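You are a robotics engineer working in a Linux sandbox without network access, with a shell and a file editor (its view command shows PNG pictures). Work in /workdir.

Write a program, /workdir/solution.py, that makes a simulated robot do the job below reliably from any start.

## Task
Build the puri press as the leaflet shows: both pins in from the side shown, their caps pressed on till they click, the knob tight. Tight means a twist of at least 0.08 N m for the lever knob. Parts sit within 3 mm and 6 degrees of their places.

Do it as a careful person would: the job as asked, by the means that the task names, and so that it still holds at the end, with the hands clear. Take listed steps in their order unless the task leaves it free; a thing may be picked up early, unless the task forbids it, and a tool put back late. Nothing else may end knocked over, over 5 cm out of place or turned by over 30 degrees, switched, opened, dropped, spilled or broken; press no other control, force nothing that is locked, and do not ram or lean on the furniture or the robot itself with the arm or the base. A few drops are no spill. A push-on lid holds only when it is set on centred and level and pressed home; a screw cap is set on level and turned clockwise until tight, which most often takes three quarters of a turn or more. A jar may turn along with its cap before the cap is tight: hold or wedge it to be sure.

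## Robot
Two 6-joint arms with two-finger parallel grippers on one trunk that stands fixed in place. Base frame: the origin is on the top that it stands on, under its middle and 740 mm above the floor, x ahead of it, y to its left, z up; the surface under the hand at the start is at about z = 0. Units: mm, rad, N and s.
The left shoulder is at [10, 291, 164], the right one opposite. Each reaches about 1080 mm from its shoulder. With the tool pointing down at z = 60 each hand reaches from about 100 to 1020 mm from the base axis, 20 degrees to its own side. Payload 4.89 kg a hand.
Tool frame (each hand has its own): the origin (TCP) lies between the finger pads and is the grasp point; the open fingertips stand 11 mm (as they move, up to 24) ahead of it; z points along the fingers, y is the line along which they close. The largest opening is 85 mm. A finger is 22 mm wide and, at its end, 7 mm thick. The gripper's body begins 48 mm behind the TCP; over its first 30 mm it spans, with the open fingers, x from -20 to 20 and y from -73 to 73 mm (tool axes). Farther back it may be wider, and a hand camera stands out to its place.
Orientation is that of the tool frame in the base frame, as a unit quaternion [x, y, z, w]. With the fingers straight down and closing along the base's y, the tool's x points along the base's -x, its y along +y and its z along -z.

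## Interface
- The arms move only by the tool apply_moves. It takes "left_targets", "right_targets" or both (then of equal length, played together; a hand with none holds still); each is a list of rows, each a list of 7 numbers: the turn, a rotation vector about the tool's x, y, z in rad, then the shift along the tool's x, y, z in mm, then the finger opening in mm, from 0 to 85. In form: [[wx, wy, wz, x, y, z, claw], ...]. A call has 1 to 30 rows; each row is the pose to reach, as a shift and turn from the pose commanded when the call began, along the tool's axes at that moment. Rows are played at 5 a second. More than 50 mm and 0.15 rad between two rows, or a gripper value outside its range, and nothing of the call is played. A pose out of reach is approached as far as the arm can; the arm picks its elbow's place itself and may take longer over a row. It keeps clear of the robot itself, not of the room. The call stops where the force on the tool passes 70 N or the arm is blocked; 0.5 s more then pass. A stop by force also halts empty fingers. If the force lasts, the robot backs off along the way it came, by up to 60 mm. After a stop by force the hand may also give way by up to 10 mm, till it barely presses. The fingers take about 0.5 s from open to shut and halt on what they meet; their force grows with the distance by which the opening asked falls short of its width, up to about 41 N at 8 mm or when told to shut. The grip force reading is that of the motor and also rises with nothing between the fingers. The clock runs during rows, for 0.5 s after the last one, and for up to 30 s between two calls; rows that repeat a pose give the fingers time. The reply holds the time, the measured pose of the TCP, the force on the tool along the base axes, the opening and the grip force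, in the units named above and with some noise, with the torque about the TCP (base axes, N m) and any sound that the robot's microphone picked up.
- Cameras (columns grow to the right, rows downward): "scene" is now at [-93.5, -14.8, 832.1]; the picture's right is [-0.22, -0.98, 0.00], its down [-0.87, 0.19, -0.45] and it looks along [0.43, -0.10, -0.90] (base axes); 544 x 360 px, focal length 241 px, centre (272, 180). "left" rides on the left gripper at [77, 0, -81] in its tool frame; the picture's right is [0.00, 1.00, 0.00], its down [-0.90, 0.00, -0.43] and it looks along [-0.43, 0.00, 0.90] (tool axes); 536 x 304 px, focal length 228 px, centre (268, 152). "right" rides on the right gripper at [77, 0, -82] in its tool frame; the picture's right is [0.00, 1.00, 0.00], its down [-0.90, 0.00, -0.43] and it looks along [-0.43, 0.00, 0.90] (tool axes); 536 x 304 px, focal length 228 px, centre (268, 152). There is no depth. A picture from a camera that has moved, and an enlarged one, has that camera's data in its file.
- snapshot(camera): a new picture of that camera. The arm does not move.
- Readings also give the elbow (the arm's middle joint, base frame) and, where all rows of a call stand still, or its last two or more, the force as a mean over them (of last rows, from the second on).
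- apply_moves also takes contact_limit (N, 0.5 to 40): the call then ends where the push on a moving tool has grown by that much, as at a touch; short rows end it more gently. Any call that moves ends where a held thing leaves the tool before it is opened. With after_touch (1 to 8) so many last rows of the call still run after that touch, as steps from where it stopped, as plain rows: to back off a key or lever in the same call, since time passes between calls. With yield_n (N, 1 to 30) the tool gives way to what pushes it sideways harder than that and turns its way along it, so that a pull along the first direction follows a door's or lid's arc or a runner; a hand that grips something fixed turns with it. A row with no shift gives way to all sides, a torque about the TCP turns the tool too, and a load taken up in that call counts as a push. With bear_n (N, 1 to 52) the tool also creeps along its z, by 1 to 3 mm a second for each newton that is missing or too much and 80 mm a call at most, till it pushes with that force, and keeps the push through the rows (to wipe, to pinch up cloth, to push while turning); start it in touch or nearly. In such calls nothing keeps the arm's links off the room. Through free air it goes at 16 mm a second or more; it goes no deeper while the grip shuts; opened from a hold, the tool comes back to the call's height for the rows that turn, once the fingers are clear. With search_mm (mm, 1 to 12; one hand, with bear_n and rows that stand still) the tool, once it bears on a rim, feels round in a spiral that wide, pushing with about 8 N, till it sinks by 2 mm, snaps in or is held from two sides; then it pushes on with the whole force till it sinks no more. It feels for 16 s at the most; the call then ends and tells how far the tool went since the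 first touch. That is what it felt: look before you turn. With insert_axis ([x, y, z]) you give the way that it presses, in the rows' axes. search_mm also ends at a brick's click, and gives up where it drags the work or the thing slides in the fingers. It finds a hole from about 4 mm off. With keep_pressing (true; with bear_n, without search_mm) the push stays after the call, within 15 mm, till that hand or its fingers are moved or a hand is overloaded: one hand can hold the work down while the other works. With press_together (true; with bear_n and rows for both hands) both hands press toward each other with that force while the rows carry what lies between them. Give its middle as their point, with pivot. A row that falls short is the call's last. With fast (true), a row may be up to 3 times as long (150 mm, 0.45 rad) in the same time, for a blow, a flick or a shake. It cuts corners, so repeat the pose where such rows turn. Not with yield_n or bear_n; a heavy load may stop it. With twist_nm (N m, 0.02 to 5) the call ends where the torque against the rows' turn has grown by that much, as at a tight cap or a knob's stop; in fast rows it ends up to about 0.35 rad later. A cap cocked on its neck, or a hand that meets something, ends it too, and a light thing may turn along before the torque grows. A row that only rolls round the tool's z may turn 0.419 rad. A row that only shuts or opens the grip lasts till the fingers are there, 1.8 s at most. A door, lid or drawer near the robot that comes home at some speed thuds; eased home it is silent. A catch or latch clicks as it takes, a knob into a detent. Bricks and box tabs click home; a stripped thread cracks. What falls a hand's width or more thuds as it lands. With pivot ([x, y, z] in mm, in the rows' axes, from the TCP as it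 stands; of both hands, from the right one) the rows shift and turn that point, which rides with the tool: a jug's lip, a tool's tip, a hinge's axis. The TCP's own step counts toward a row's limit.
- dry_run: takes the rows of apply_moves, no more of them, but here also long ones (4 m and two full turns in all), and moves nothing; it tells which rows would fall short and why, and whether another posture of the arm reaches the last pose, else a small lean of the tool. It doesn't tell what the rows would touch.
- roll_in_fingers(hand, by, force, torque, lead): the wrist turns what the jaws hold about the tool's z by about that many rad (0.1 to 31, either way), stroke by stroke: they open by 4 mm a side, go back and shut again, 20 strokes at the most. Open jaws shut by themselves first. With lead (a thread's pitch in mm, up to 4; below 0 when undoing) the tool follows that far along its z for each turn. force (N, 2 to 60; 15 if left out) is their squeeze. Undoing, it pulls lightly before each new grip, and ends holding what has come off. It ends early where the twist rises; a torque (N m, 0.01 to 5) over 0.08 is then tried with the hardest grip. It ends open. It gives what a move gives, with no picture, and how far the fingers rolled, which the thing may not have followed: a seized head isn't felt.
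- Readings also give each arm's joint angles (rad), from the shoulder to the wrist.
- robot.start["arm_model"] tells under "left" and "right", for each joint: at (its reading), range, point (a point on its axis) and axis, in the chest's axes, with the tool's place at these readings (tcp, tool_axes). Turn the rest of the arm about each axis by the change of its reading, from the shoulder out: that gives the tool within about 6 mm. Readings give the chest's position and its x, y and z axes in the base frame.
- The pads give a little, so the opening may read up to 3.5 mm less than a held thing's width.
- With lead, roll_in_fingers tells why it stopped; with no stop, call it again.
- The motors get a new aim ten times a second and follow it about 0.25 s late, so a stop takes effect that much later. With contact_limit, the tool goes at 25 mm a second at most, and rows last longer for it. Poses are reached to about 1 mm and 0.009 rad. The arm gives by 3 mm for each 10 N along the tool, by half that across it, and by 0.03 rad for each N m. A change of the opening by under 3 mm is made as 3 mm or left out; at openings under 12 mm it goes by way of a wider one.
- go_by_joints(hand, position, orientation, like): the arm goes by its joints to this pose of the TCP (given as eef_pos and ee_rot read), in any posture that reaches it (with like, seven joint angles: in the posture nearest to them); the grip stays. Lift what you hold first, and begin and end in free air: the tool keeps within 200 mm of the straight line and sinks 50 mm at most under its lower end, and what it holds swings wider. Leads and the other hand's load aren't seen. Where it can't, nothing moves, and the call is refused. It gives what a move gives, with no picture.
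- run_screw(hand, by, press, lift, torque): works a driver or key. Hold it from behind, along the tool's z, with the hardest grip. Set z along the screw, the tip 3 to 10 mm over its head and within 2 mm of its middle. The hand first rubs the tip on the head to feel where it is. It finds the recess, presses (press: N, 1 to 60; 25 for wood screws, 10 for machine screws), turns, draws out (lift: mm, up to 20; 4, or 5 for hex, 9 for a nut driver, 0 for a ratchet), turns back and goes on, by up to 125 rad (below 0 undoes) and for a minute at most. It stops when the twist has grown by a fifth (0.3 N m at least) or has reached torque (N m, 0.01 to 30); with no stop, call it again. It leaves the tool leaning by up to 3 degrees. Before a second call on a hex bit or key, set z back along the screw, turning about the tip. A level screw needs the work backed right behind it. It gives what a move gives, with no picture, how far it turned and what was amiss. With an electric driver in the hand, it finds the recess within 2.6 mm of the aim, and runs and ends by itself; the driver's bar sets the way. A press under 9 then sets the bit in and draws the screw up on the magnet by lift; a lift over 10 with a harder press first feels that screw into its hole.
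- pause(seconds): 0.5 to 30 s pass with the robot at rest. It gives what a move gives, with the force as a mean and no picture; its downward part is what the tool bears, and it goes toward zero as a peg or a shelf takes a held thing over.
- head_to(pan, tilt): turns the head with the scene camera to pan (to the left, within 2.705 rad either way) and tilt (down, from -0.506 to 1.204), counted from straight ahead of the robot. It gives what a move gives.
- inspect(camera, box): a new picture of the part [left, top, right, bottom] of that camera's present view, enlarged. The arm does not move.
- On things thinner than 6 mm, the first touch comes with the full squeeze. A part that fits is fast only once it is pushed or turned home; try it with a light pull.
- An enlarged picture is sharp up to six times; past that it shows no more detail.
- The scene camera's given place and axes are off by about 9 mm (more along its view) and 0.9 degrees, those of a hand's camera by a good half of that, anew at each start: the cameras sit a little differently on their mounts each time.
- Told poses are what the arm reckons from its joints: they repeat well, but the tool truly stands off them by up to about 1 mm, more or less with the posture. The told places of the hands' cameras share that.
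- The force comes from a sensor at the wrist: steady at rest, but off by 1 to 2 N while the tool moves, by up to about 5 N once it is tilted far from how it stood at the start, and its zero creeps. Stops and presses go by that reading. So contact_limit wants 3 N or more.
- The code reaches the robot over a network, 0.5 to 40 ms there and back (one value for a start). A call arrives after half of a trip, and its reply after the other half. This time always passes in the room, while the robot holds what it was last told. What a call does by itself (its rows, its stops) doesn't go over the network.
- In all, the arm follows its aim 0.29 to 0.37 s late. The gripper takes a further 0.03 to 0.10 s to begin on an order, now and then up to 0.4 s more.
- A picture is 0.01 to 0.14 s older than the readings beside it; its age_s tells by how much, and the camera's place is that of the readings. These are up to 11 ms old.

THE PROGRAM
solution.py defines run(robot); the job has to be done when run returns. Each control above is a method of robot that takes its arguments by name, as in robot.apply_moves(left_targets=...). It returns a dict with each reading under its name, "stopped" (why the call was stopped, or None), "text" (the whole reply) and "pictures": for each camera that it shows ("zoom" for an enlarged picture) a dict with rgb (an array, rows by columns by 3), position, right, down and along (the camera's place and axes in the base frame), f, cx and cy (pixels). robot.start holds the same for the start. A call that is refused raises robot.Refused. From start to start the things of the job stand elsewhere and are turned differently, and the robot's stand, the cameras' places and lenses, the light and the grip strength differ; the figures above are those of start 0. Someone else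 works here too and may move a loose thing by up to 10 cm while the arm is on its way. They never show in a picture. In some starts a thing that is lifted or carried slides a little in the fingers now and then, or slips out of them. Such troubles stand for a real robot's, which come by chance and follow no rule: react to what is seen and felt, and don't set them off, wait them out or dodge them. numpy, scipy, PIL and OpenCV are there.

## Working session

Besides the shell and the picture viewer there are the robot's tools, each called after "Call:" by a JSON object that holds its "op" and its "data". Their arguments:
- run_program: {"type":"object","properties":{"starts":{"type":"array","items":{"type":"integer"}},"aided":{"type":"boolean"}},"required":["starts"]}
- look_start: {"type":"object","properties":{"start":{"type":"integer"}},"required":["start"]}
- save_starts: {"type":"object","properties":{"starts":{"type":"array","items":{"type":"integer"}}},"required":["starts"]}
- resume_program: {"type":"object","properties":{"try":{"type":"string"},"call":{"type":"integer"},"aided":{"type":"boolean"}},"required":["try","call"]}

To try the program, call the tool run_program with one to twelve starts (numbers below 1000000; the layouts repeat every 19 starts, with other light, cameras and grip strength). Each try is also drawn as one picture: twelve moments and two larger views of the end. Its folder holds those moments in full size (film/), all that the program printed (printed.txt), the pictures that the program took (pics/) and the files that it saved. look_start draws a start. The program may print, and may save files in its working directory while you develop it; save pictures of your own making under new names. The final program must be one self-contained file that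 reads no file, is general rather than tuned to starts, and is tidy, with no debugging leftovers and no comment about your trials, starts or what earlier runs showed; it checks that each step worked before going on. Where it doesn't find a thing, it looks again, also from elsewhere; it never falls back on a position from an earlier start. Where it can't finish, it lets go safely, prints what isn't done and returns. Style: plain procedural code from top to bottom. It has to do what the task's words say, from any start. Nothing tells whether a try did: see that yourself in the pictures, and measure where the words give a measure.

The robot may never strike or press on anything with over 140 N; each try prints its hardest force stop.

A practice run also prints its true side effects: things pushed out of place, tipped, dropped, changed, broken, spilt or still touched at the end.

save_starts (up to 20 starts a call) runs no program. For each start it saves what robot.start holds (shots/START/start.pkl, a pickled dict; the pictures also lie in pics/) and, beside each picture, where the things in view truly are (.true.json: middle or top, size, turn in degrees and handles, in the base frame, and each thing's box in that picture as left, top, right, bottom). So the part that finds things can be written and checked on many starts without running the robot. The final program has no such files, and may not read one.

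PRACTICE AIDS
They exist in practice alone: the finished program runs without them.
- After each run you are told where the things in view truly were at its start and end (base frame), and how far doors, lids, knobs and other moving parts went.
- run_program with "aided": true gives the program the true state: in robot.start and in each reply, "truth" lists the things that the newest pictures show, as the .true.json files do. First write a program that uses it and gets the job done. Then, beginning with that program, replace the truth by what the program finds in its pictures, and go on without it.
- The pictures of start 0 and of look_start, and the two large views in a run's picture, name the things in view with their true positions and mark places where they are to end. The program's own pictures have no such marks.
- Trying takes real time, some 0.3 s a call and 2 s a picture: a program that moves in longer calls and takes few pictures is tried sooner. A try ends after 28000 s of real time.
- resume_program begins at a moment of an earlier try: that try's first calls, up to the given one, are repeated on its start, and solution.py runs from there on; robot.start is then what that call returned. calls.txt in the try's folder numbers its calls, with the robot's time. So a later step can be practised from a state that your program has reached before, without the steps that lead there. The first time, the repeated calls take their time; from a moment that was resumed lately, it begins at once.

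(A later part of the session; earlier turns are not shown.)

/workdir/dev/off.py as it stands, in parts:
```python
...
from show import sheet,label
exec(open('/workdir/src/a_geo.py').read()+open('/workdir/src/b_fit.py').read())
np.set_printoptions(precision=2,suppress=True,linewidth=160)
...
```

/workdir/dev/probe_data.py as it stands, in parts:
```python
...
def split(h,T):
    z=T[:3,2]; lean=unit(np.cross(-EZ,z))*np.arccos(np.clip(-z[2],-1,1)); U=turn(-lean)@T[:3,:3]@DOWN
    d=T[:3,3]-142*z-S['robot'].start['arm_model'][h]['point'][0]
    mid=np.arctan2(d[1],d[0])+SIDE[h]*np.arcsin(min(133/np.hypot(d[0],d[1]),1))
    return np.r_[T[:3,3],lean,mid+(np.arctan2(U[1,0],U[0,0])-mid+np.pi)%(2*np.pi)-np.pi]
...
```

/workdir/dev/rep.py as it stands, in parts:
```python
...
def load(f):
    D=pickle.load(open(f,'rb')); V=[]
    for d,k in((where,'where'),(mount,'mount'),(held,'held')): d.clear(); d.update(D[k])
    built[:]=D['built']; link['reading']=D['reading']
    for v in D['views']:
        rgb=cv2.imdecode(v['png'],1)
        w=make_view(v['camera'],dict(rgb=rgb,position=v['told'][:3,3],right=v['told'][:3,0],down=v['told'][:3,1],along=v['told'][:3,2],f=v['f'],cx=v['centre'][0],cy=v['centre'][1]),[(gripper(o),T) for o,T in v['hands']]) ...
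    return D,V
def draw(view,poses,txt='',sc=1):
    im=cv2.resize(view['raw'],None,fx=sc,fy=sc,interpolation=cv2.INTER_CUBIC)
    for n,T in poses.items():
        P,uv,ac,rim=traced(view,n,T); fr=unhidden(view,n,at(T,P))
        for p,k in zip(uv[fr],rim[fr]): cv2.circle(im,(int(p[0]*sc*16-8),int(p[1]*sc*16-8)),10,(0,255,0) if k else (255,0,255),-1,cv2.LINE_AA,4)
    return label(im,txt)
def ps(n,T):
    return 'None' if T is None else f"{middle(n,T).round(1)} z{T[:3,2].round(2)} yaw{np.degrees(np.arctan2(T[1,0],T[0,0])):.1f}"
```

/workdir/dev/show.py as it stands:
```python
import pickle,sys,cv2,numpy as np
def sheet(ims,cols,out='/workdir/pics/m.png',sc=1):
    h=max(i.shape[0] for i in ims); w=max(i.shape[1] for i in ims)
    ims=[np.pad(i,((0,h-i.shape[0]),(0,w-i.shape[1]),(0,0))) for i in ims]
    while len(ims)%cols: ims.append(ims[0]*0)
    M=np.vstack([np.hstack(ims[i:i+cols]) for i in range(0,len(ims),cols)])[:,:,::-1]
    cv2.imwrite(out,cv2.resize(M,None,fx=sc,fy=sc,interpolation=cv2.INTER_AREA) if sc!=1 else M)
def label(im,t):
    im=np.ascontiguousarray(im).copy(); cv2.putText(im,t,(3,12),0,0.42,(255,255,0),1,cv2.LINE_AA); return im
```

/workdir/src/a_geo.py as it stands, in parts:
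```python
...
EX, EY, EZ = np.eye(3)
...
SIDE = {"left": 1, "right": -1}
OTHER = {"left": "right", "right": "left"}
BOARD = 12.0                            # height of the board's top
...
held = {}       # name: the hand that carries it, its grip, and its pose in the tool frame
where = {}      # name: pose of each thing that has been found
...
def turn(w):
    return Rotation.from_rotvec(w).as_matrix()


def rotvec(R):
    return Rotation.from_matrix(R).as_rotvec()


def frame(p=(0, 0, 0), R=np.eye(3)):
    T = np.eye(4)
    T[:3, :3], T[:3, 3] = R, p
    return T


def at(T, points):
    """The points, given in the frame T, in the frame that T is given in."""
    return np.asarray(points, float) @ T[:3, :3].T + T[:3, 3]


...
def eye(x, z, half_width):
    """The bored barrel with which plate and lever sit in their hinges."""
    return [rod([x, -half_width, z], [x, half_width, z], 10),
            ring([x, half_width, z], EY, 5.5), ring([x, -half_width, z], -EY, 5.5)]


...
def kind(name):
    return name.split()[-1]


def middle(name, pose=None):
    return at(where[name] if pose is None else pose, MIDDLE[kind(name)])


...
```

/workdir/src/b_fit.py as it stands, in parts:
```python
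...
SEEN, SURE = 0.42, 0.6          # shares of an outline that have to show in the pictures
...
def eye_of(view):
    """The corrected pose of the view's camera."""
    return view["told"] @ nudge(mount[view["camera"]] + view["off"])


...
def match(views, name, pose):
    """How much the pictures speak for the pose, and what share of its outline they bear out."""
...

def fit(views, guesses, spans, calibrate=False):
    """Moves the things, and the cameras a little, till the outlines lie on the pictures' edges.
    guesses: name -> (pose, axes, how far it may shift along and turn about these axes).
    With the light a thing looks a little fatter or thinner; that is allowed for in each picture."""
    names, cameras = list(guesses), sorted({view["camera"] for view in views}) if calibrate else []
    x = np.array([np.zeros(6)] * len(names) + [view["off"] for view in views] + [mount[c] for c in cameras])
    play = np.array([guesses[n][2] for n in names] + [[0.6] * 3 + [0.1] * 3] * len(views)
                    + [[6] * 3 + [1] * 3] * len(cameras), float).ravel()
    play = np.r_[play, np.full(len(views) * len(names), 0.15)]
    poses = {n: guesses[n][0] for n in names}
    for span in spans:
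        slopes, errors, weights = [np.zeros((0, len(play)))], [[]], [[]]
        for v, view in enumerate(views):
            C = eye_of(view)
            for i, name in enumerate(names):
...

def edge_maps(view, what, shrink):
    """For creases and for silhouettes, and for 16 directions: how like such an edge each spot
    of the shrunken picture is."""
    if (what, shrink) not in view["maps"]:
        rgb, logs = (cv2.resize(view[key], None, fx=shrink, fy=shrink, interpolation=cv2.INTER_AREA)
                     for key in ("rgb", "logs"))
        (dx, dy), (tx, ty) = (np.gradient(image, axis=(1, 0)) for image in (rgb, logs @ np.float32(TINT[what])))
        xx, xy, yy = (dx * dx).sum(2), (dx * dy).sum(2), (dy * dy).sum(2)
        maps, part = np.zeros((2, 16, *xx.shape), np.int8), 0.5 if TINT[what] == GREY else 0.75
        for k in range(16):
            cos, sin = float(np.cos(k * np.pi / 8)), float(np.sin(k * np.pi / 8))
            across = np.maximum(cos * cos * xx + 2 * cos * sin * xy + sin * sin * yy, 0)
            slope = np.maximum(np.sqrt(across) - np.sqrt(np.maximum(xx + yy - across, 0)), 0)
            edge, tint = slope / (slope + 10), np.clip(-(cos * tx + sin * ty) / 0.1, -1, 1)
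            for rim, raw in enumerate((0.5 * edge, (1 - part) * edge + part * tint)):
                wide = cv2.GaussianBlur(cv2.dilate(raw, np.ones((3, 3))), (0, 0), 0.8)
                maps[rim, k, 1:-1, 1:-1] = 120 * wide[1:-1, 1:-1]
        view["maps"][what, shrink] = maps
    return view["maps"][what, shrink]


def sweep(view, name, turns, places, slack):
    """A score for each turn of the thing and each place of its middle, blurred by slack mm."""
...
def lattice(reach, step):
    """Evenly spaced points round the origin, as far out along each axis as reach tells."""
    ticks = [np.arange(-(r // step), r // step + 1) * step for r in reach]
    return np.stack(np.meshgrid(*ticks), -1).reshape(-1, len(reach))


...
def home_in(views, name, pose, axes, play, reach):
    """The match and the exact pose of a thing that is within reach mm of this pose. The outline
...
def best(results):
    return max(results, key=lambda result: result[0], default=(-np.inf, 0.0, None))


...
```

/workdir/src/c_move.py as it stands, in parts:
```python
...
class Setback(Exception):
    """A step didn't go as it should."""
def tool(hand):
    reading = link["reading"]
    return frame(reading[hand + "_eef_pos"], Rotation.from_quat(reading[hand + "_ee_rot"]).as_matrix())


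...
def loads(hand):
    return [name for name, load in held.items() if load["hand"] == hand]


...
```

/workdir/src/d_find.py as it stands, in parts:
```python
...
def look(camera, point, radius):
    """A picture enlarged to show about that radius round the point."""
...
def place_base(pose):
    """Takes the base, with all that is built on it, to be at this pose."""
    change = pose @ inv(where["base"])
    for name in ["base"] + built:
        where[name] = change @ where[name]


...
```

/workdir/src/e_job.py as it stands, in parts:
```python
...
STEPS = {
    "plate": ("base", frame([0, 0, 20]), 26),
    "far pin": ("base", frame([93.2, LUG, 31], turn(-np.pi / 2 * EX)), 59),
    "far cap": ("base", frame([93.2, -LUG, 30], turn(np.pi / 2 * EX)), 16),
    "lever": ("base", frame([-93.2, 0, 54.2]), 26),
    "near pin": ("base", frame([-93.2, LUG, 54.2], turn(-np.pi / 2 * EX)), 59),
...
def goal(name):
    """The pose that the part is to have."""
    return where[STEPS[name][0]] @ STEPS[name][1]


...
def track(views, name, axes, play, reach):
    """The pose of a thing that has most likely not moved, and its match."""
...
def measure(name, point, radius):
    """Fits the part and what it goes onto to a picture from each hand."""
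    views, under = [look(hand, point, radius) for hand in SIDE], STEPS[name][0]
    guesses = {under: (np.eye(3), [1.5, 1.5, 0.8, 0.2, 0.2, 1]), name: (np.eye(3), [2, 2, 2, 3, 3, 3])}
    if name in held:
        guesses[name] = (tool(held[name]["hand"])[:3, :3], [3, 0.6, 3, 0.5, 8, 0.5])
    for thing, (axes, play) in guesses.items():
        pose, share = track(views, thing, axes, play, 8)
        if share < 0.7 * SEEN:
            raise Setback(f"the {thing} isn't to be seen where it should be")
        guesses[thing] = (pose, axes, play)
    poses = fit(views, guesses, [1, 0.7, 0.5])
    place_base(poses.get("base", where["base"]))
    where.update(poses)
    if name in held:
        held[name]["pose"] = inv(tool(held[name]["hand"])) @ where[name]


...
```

View /workdir/pics/m.png

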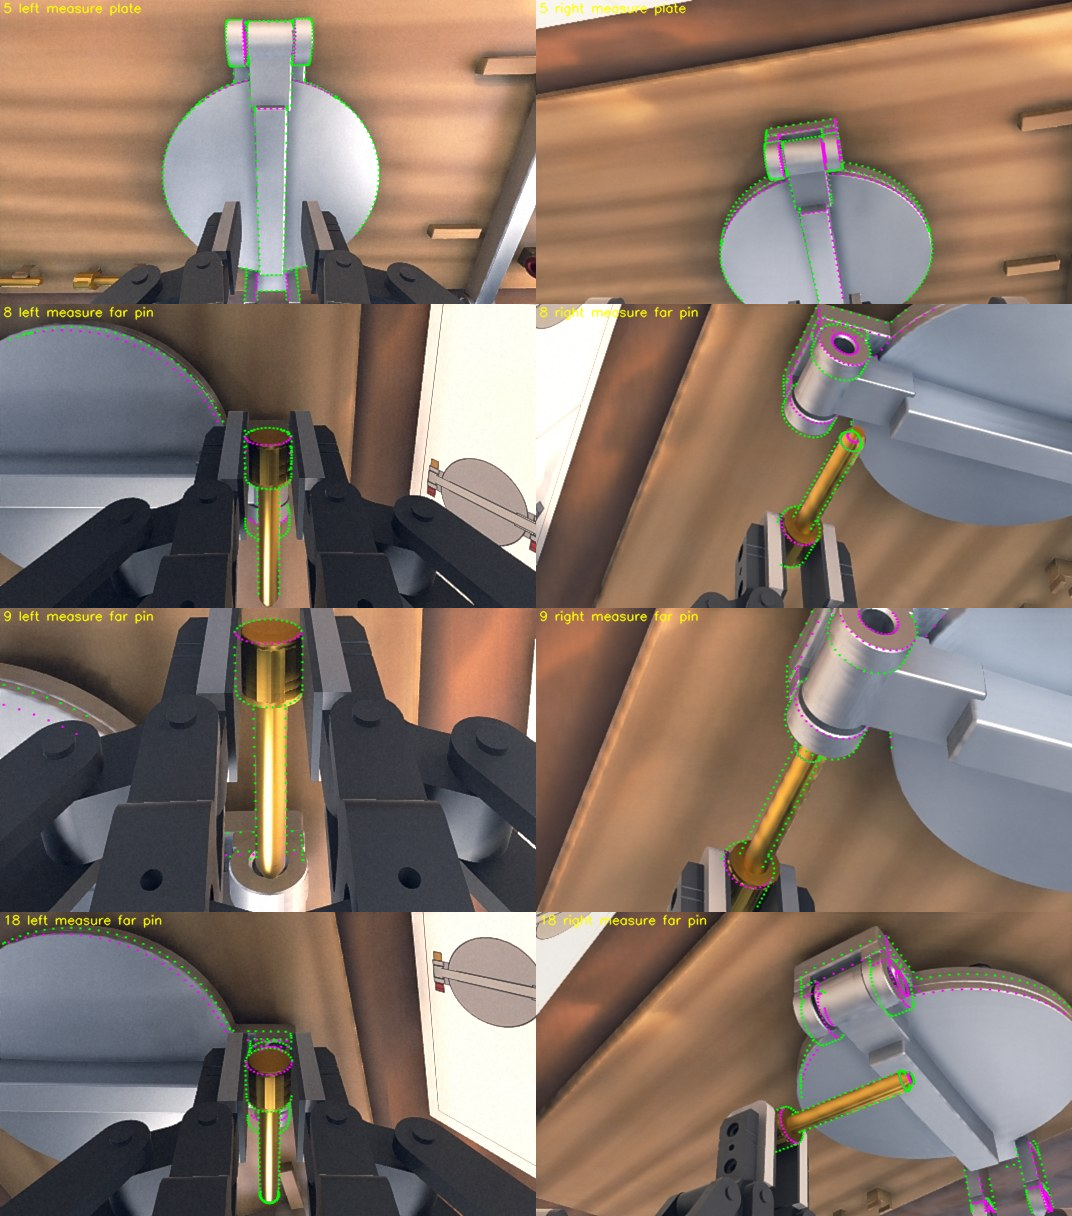

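```bash
cd /workdir && cat > dev/t32.py <<'EOF'
exec(open('dev/rep.py').read())
ims=[]
for k in (8,9):
    D,V=load(f'runs/034_start1997/s{k:03d}.pkl')
    n=D['args'][0]
    print(k,ps('base',where['base']), match(V,'base',where['base']))
    for r in (0,8):
        e,s,P=home_in(V,'base',where['base'],np.eye(3),np.array([1.5,1.5,.8,.2,.2,1])*(3 if r else 1),r); print('  base',r,round(e,1),round(s,2),ps('base',P),[round(match([v],'base',P)[1],2) for v in V])
        e,s,P=home_in(V,n,where[n],tool('left')[:3,:3],np.array([3,.6,3,.5,8,.5])*(3 if r else 1),r); print('  pin',r,round(e,1),round(s,2),ps(n,P),[round(match([v],n,P)[1],2) for v in V])
    ims.append(draw(V[1],{'base':where['base'],n:where[n]},'before',2))
    ims.append(cv2.resize(V[1]['raw'],None,fx=2,fy=2,interpolation=cv2.INTER_CUBIC))
cv2.imwrite('pics/m.png',np.vstack([np.hstack([i[:,300:900] for i in ims[:2]]),np.hstack([i[:,300:900] for i in ims[2:]])])[:,:,::-1])
EOF
python dev/t32.py
```

```text
8 [232.4  49.8  32.3] z[0. 0. 1.] yaw0.3 (np.float64(-18.947252644559136), np.float64(0.3027499934050894))
  base 0 9.5 0.37 [232.5  49.6  32.3] z[0. 0. 1.] yaw0.1 [np.float64(0.28), np.float64(0.26)]
  pin 0 21.6 0.43 [325.3  62.2  92.7] z[-0.01  1.    0.02] yaw-87.4 [np.float64(0.49), np.float64(0.3)]
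  base 8 73.9 0.53 [232.5  47.1  39.3] z[ 0.01 -0.02  1.  ] yaw-0.4 [np.float64(0.23), np.float64(0.59)]
  pin 8 62.5 0.6 [325.1  62.1  94. ] z[-0.01  1.   -0.03] yaw89.0 [np.float64(0.39), np.float64(0.36)]
9 [232.4  47.1  39.3] z[ 0.01 -0.02  1.  ] yaw-0.3 (np.float64(21.80315912178439), np.float64(0.39251880824071356))
  base 0 51.8 0.51 [232.3  46.7  38.7] z[ 0.01 -0.02  1.  ] yaw0.3 [np.float64(0.04), np.float64(0.36)]
  pin 0 53.9 0.63 [326.4 111.9  51.9] z[-0.    1.    0.02] yaw-91.1 [np.float64(0.32), np.float64(0.23)]
  base 8 5.5 0.33 [232.3  50.9  41.6] z[ 0.01 -0.02  1.  ] yaw-4.9 [np.float64(0.14), np.float64(0.3)]
  pin 8 46.8 0.58 [326.5 112.6  53.5] z[0.   1.   0.04] yaw-90.7 [np.float64(0.36), np.float64(0.2)]
```

View /workdir/pics/m.png

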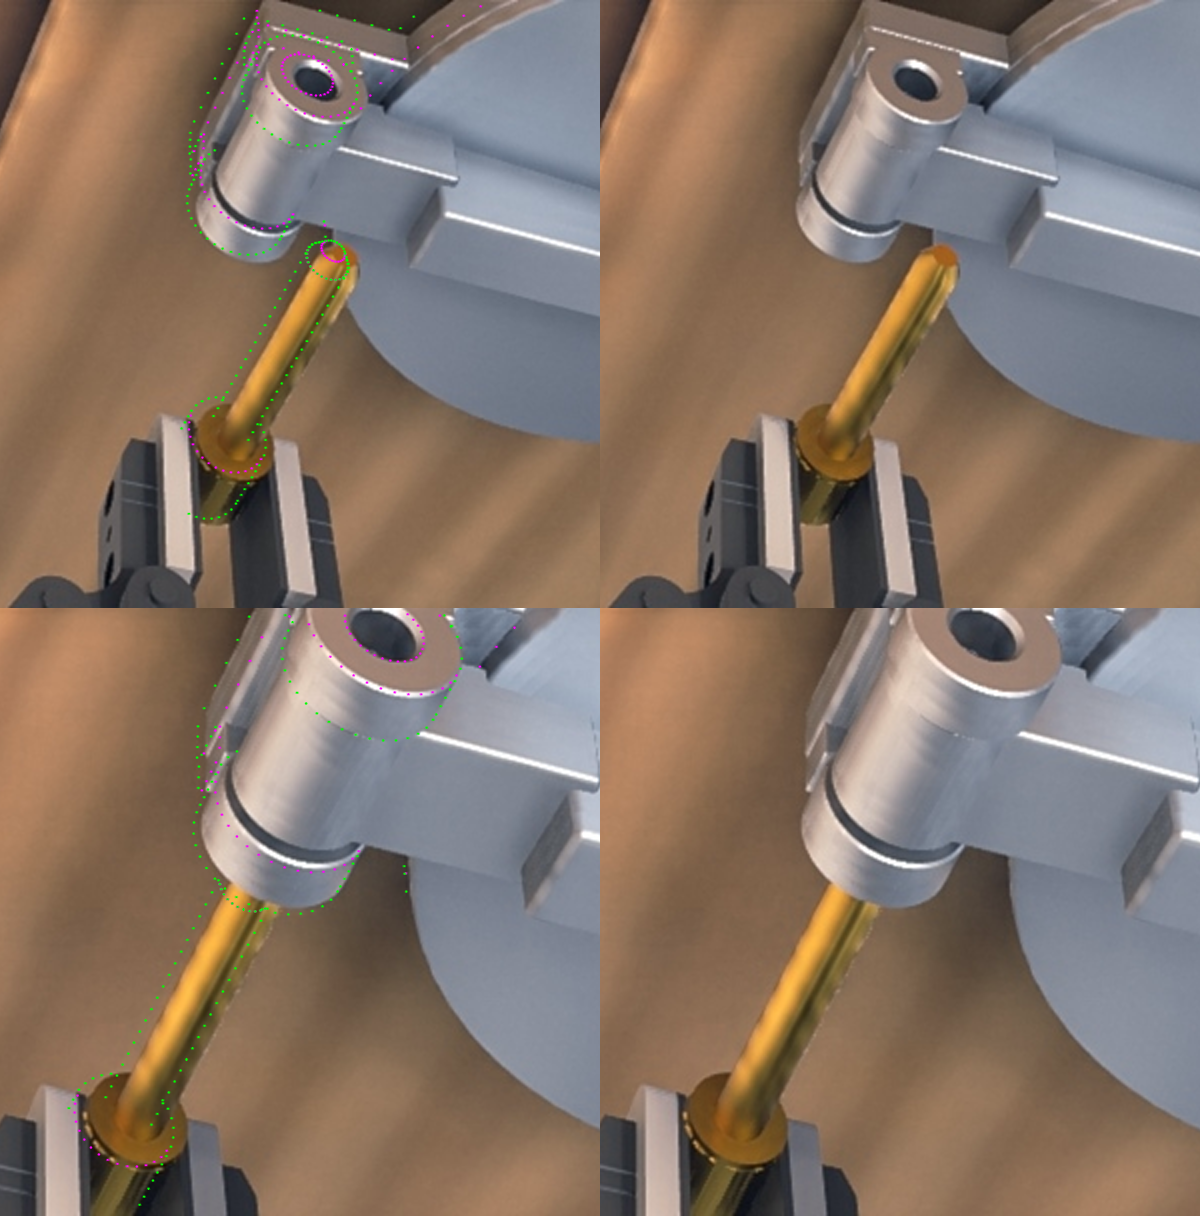

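```bash
cd /workdir && cat > dev/t33.py <<'EOF'
exec(open('dev/rep.py').read())
from multiprocessing import Pool
cv2.setNumThreads(1)
VAR=sys.argv[1]
if VAR!='old': exec(open('dev/v33.py').read())
def one(f):
    global look
    D=pickle.load(open(f,'rb'))
    if D['call']!='measure': return None
    D,V=load(f); n=D['args'][0]
    it=iter(V); look=lambda *a: next(it)
    try: measure(*D['args'])
    except Setback as e: return dict(f=f,n=n,fail=1)
    T=inv(goal(n))@where[n]; tip=[0,0,-54] if kind(n)=='pin' else [0,0,0]
    return dict(f=f,n=n,fail=0,held=n in held,hand=held[n]['hand'] if n in held else None,rel=T[:3,3],tip=at(T,tip),base=where['base'][:3,3].copy(),
        inh=(held[n]['pose']-held[n]['grip']['pose'])[:3,3] if n in held else None,
        sh=np.array([[match([v],m,where[m])[1] for v in V] for m in (STEPS[n][0],n)]).ravel(),off=np.array([v['off'][:3] for v in V]))
fs=sorted(f for p in sys.argv[2].split(',') for f in glob.glob(f'runs/{p}/s[0-9]*.pkl'))
with Pool(2) as P: R=[r for r in P.map(one,fs,8) if r]
pickle.dump(R,open(f'/tmp/m_{VAR}.pkl','wb'))
EOF
cat > dev/t34.py <<'EOF'
import pickle,sys,numpy as np
np.set_printoptions(precision=2,suppress=True,linewidth=170)
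for v in sys.argv[1:]:
    R=pickle.load(open(f'/tmp/m_{v}.pkl','rb')); ok=[r for r in R if not r['fail']]
    print('==',v,len(R),'fail',[r['f'][5:] for r in R if r['fail']])
    print(' share mean',np.mean([r['sh'] for r in ok],0),'p5',np.percentile([r['sh'] for r in ok],5,axis=0),'basez sd',np.std([r['base'][2] for r in ok]).round(2),'off rms',np.sqrt(np.mean([r['off']**2 for r in ok],(0,1))))
    for k,cond in (('pin',lambda r:r['held'] and r['rel'][2]<45 and abs(r['rel'][1])<10),('pin',lambda r:not r['held']),('cap',lambda r:not r['held']),('knob',lambda r:not r['held']),('plate',lambda r:not r['held']),('lever',lambda r:not r['held'])):
        X=np.array([r['rel'] for r in ok if r['n'].endswith(k) and cond(r)]); print(f' {k:6}',len(X),'med',np.median(X,0),'mad',np.median(abs(X-np.median(X,0)),0),'p90',np.percentile(abs(X-np.median(X,0)),90,axis=0))
    for k in ('plate','lever','pin','cap','knob'):
        d=[b['inh']-a['inh'] for a,b in zip(ok,ok[1:]) if a['held'] and b['held'] and a['n']==b['n'] and a['n'].endswith(k)]
        print(f' inhand step {k:6}',np.mean(np.abs(d),0),'p90',np.percentile(np.abs(d),90,axis=0))
EOF
cat > dev/v33.py <<'EOF'
import os
WP=float(os.environ.get('WP',1.2)); OP=float(os.environ.get('OP',0.6)); PEN=float(os.environ.get('PEN',0.5))
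src=open('src/b_fit.py').read()
i=src.index('def fit('); j=src.index('def edge_maps')
exec(src[i:j].replace('[[0.6] * 3 + [0.1] * 3] * len(views)','[[v.get("play",0.6)] * 3 + [0.1] * 3 for v in views]'))
def flat(pose):
    return frame([*pose[:2, 3], BOARD], turn(rotvec(pose[:3, :3]) * EZ))
def align(view, names):
    shifts = lattice((4, 4, 0), 0.8)
    scores = sum(sweep(view, n, [where[n][:3, :3]], middle(n) - shifts @ eye_of(view)[:3, :3].T, 1)[0] for n in names)
    view["off"] = np.r_[shifts[np.argmax(scores - PEN * (shifts ** 2).sum(1))], 0, 0, 0]
def measure(name, point, radius):
    views, under = [look(hand, point, radius) for hand in SIDE], STEPS[name][0]
    place_base(flat(where["base"]))
    for view in views:
        if name not in loads(view["camera"]):
            view["play"]=WP
            align(view, (under, name))
        else: view["play"]=OP
    guesses = {under: (np.eye(3), [1.5, 1.5, 0.6, 0.2, 0.2, 1]), name: (np.eye(3), [2, 2, 2, 3, 3, 3])}
    if name in held:
        guesses[name] = (tool(held[name]["hand"])[:3, :3], [3, 0.6, 3, 0.5, 8, 0.5])
    for thing, (axes, play) in guesses.items():
        pose, share = track(views, thing, axes, play, 8)
        if share < 0.7 * SEEN:
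            raise Setback(f"the {thing} isn't to be seen where it should be")
        guesses[thing] = (flat(pose) if thing == "base" else pose, axes, play)
    poses = fit(views, guesses, [1, 0.7, 0.5])
    place_base(poses.get("base", where["base"]))
    where.update(poses)
    if name in held:
        held[name]["pose"] = inv(tool(held[name]["hand"])) @ where[name]
EOF
export OMP_NUM_THREADS=1 OPENBLAS_NUM_THREADS=1; time python dev/t33.py old '034*'; time python dev/t33.py a '034*'; python dev/t34.py old a
```

```text
== old 326 fail ['034_start1997/s014.pkl']
 share mean [0.56 0.6  0.68 0.68] p5 [0.29 0.44 0.5  0.49] basez sd 1.15 off rms [0.36 0.26 0.24]
 pin    46 med [-0.01  0.4  37.58] mad [0.18 0.35 3.33] p90 [ 0.52  0.85 33.23]
 pin    22 med [-0.03  0.82  5.18] mad [0.08 0.16 0.38] p90 [0.26 0.53 1.07]
 cap    22 med [0.08 0.26 1.31] mad [0.28 0.26 0.13] p90 [0.49 0.44 0.27]
 knob   11 med [-0.07  0.02 -0.03] mad [0.03 0.06 0.1 ] p90 [0.27 0.68 0.27]
 plate  28 med [0.22 0.14 0.27] mad [0.17 0.25 0.13] p90 [0.55 0.73 0.43]
 lever  28 med [-0.22 -0.72  0.02] mad [0.37 0.38 0.2 ] p90 [1.05 1.59 0.75]
 inhand step plate  [0.14 0.23 0.21] p90 [0.21 0.33 0.32]
 inhand step lever  [0.17 0.22 0.35] p90 [0.45 0.4  0.52]
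 inhand step pin    [0.36 0.2  0.32] p90 [0.64 0.46 0.73]
 inhand step cap    [0.21 0.15 0.24] p90 [0.43 0.31 0.55]
 inhand step knob   [0.26 0.35 0.28] p90 [0.39 0.43 0.55]
== a 326 fail ['034_start1997/s014.pkl']
 share mean [0.54 0.59 0.66 0.65] p5 [0.25 0.33 0.36 0.35] basez sd 0.23 off rms [0.55 0.55 0.51]
 pin    46 med [-0.03  0.5  32.35] mad [0.21 0.53 8.29] p90 [ 0.45  1.96 28.18]
 pin    22 med [0.03 0.84 5.09] mad [0.12 0.21 0.49] p90 [0.27 0.51 0.72]
 cap    22 med [0.09 0.52 1.11] mad [0.28 0.38 0.21] p90 [0.65 1.01 1.16]
 knob   11 med [-0.28 -0.24 -0.21] mad [0.35 0.7  0.27] p90 [0.73 1.29 0.86]
 plate  28 med [0.21 0.04 0.17] mad [0.2  0.24 0.2 ] p90 [0.51 0.57 0.59]
 lever  28 med [-0.18 -0.48  0.06] mad [0.39 0.57 0.42] p90 [0.98 1.58 1.53]
 inhand step plate  [0.15 0.18 0.19] p90 [0.33 0.32 0.35]
 inhand step lever  [0.21 0.26 0.23] p90 [0.45 0.49 0.32]
 inhand step pin    [0.61 0.16 0.65] p90 [1.36 0.35 1.65]
 inhand step cap    [0.25 0.17 0.27] p90 [0.51 0.32 0.62]
 inhand step knob   [0.7  0.34 0.5 ] p90 [2.52 0.78 0.87]
real	3m16.005s
user	6m25.738s
sys	0m0.858s

real	3m10.589s
user	6m14.497s
sys	0m0.626s
```

```bash
cd /workdir && cat > dev/v33.py <<'EOF'
import os
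WP=float(os.environ.get('WP',1.2)); OP=float(os.environ.get('OP',0.6)); AL=int(os.environ.get('AL',0)); ZP=float(os.environ.get('ZP',0.65))
src=open('src/b_fit.py').read()
i=src.index('def fit('); j=src.index('def edge_maps')
exec(src[i:j].replace('[[0.6] * 3 + [0.1] * 3] * len(views)','[[v.get("play",0.6)] * 3 + [0.1] * 3 for v in views]'))
def align(view, names):
    shifts, results = lattice((4, 4, 0), 0.8), []
    scores = sum(sweep(view, n, [where[n][:3, :3]], middle(n) - shifts @ eye_of(view)[:3, :3].T, 1)[0] for n in names)
    for shift in (0 * EZ, shifts[np.argmax(scores)]):
        trial = dict(view, off=np.r_[shift, 0, 0, 0])
        fit([trial], {n: (where[n], np.eye(3), [0.1] * 6) for n in names}, [1.5, 1, 0.7])
        results.append((sum(match([trial], n, where[n])[1] for n in names) - 0.1 * shift.any(), 0, trial["off"]))
    view["off"] = best(results)[2]
def measure(name, point, radius):
    views, under = [look(hand, point, radius) for hand in SIDE], STEPS[name][0]
    for view in views:
        if name in loads(OTHER[view["camera"]]):
            view["play"]=WP
            if AL: align(view, (under, name))
        else: view["play"]=OP
    guesses = {under: (np.eye(3), [1.5, 1.5, ZP, 0.2, 0.2, 1]), name: (np.eye(3), [2, 2, 2, 3, 3, 3])}
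    if name in held:
        guesses[name] = (tool(held[name]["hand"])[:3, :3], [3, 0.6, 3, 0.5, 8, 0.5])
    for thing, (axes, play) in guesses.items():
        pose, share = track(views, thing, axes, play, 8)
        if share < 0.7 * SEEN:
            raise Setback(f"the {thing} isn't to be seen where it should be")
        guesses[thing] = (pose, axes, play)
    poses = fit(views, guesses, [1, 0.7, 0.5])
    place_base(poses.get("base", where["base"]))
    where.update(poses)
    if name in held:
        held[name]["pose"] = inv(tool(held[name]["hand"])) @ where[name]
EOF
export OMP_NUM_THREADS=1 OPENBLAS_NUM_THREADS=1; WP=1.2 AL=0 python dev/t33.py b '034*'; WP=1.2 AL=1 python dev/t33.py c '034*'; python dev/t34.py old b c; cat > dev/t35.py <<'EOF'
import pickle,sys,numpy as np
np.set_printoptions(precision=2,suppress=True,linewidth=200)
Rs=[{r['f']:r for r in pickle.load(open(f'/tmp/m_{v}.pkl','rb'))} for v in sys.argv[2:]]
for f in Rs[0]:
    if any(p in f for p in sys.argv[1].split(',')):
        for v,R in zip(sys.argv[2:],Rs):
            r=R[f]; print(f[5:],v,r['n'],*(['FAIL'] if r['fail'] else [r['rel'],r['base'],r['sh'],r['off'].ravel(),r['inh']]))
EOF
python dev/t35.py 1997/s008,1997/s018,1997/s024 old b c
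```

```text
== old 326 fail ['034_start1997/s014.pkl']
 share mean [0.56 0.6  0.68 0.68] p5 [0.29 0.44 0.5  0.49] basez sd 1.15 off rms [0.36 0.26 0.24]
 pin    46 med [-0.01  0.4  37.58] mad [0.18 0.35 3.33] p90 [ 0.52  0.85 33.23]
 pin    22 med [-0.03  0.82  5.18] mad [0.08 0.16 0.38] p90 [0.26 0.53 1.07]
 cap    22 med [0.08 0.26 1.31] mad [0.28 0.26 0.13] p90 [0.49 0.44 0.27]
 knob   11 med [-0.07  0.02 -0.03] mad [0.03 0.06 0.1 ] p90 [0.27 0.68 0.27]
 plate  28 med [0.22 0.14 0.27] mad [0.17 0.25 0.13] p90 [0.55 0.73 0.43]
 lever  28 med [-0.22 -0.72  0.02] mad [0.37 0.38 0.2 ] p90 [1.05 1.59 0.75]
 inhand step plate  [0.14 0.23 0.21] p90 [0.21 0.33 0.32]
 inhand step lever  [0.17 0.22 0.35] p90 [0.45 0.4  0.52]
 inhand step pin    [0.36 0.2  0.32] p90 [0.64 0.46 0.73]
 inhand step cap    [0.21 0.15 0.24] p90 [0.43 0.31 0.55]
 inhand step knob   [0.26 0.35 0.28] p90 [0.39 0.43 0.55]
== b 326 fail ['034_start1997/s014.pkl']
 share mean [0.56 0.57 0.68 0.65] p5 [0.31 0.34 0.48 0.36] basez sd 1.02 off rms [0.38 0.29 0.41]
 pin    46 med [-0.04  0.5  33.38] mad [0.15 0.42 7.28] p90 [ 0.56  1.3  29.05]
 pin    22 med [-0.04  0.82  5.18] mad [0.08 0.17 0.38] p90 [0.25 0.52 1.07]
 cap    22 med [0.13 0.29 1.31] mad [0.29 0.27 0.14] p90 [0.68 0.61 0.41]
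 knob   11 med [-0.06  0.02 -0.05] mad [0.04 0.06 0.08] p90 [0.28 0.69 0.31]
 plate  28 med [0.22 0.14 0.26] mad [0.18 0.24 0.12] p90 [0.55 0.71 0.42]
 lever  28 med [-0.22 -0.72  0.02] mad [0.36 0.38 0.2 ] p90 [1.05 1.59 0.74]
 inhand step plate  [0.15 0.19 0.25] p90 [0.22 0.32 0.44]
 inhand step lever  [0.12 0.2  0.24] p90 [0.18 0.41 0.44]
 inhand step pin    [0.66 0.16 0.69] p90 [1.38 0.34 1.58]
 inhand step cap    [0.3  0.15 0.32] p90 [0.7  0.29 0.74]
 inhand step knob   [0.29 0.37 0.36] p90 [0.48 0.42 0.82]
== c 326 fail ['034_start1997/s014.pkl']
 share mean [0.58 0.61 0.68 0.68] p5 [0.35 0.45 0.47 0.43] basez sd 0.97 off rms [0.5  0.36 0.44]
 pin    46 med [-0.01  0.63 33.62] mad [0.17 0.43 7.08] p90 [ 0.43  1.1  29.54]
 pin    22 med [-0.04  0.82  5.18] mad [0.08 0.17 0.38] p90 [0.25 0.52 1.07]
 cap    22 med [0.13 0.29 1.31] mad [0.29 0.27 0.14] p90 [0.68 0.61 0.41]
 knob   11 med [-0.06  0.02 -0.05] mad [0.04 0.06 0.08] p90 [0.28 0.69 0.31]
 plate  28 med [0.22 0.14 0.26] mad [0.18 0.24 0.12] p90 [0.55 0.71 0.42]
 lever  28 med [-0.22 -0.72  0.02] mad [0.36 0.38 0.2 ] p90 [1.05 1.59 0.74]
 inhand step plate  [0.15 0.19 0.21] p90 [0.32 0.32 0.37]
 inhand step lever  [0.26 0.24 0.63] p90 [0.6  0.34 1.36]
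 inhand step pin    [0.6  0.17 0.65] p90 [1.29 0.36 1.48]
 inhand step cap    [0.2  0.15 0.41] p90 [0.46 0.32 0.74]
 inhand step knob   [0.8  0.4  0.45] p90 [2.52 1.39 0.87]
034_start1997/s008.pkl old far pin [ -1.41 -43.91  10.41] [232.13  47.63  19.41] [0.23 0.6  0.61 0.42] [-0.47  0.21  0.36 -0.41  0.23 -0.11] [ 0.59 -0.3  -0.86]
034_start1997/s008.pkl b far pin [  3.56 -51.24   6.24] [228.82  47.69  12.2 ] [0.19 0.31 0.62 0.37] [-0.21 -0.18  0.14  0.05 -0.1  -0.81] [ 1.03  0.01 -0.82]
034_start1997/s008.pkl c far pin [ -0.22 -49.08   5.25] [232.43  49.27  12.34] [0.4  0.66 0.64 0.66] [-0.35  0.07 -0.39 -1.47 -1.11  0.72] [-0.43 -0.06  0.44]
034_start1997/s018.pkl old far pin [ -2.65 -47.27  13.31] [233.84  32.97  15.95] [0.25 0.31 0.75 0.71] [-0.29  0.31 -0.21 -0.3  -0.32 -0.02] [ 0.    0.11 -1.2 ]
034_start1997/s018.pkl b far pin [ -5.26 -50.83  10.76] [236.92  32.71  12.82] [0.44 0.59 0.76 0.72] [-0.16  0.13  0.06 -0.65 -0.34  0.28] [ 0.25  0.24 -1.05]
034_start1997/s018.pkl c far pin [ -5.16 -50.71  10.71] [236.91  32.72  12.81] [0.44 0.59 0.75 0.72] [-0.15  0.13  0.07 -0.6  -0.42  0.47] [ 0.22  0.25 -0.99]
034_start1997/s024.pkl old far pin [ 0.14 -0.93 58.78] [236.79  31.8   12.14] [0.31 0.59 0.75 0.53] [-0.43  0.23 -0.05 -0.43 -0.17  0.1 ] [ 0.35 -0.19 -1.44]
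034_start1997/s024.pkl b far pin [-0.1  -0.3  58.49] [237.39  31.24  12.09] [0.49 0.3  0.73 0.33] [-0.15  0.31 -0.13 -0.32 -0.48  1.47] [-0.12  0.16 -0.72]
034_start1997/s024.pkl c far pin [ 0.19 -0.65 58.59] [237.29  31.2   12.07] [0.49 0.66 0.75 0.71] [-0.35  0.26 -0.14 -1.44 -0.71  0.98] [ 0.14  0.17 -1.05]
```

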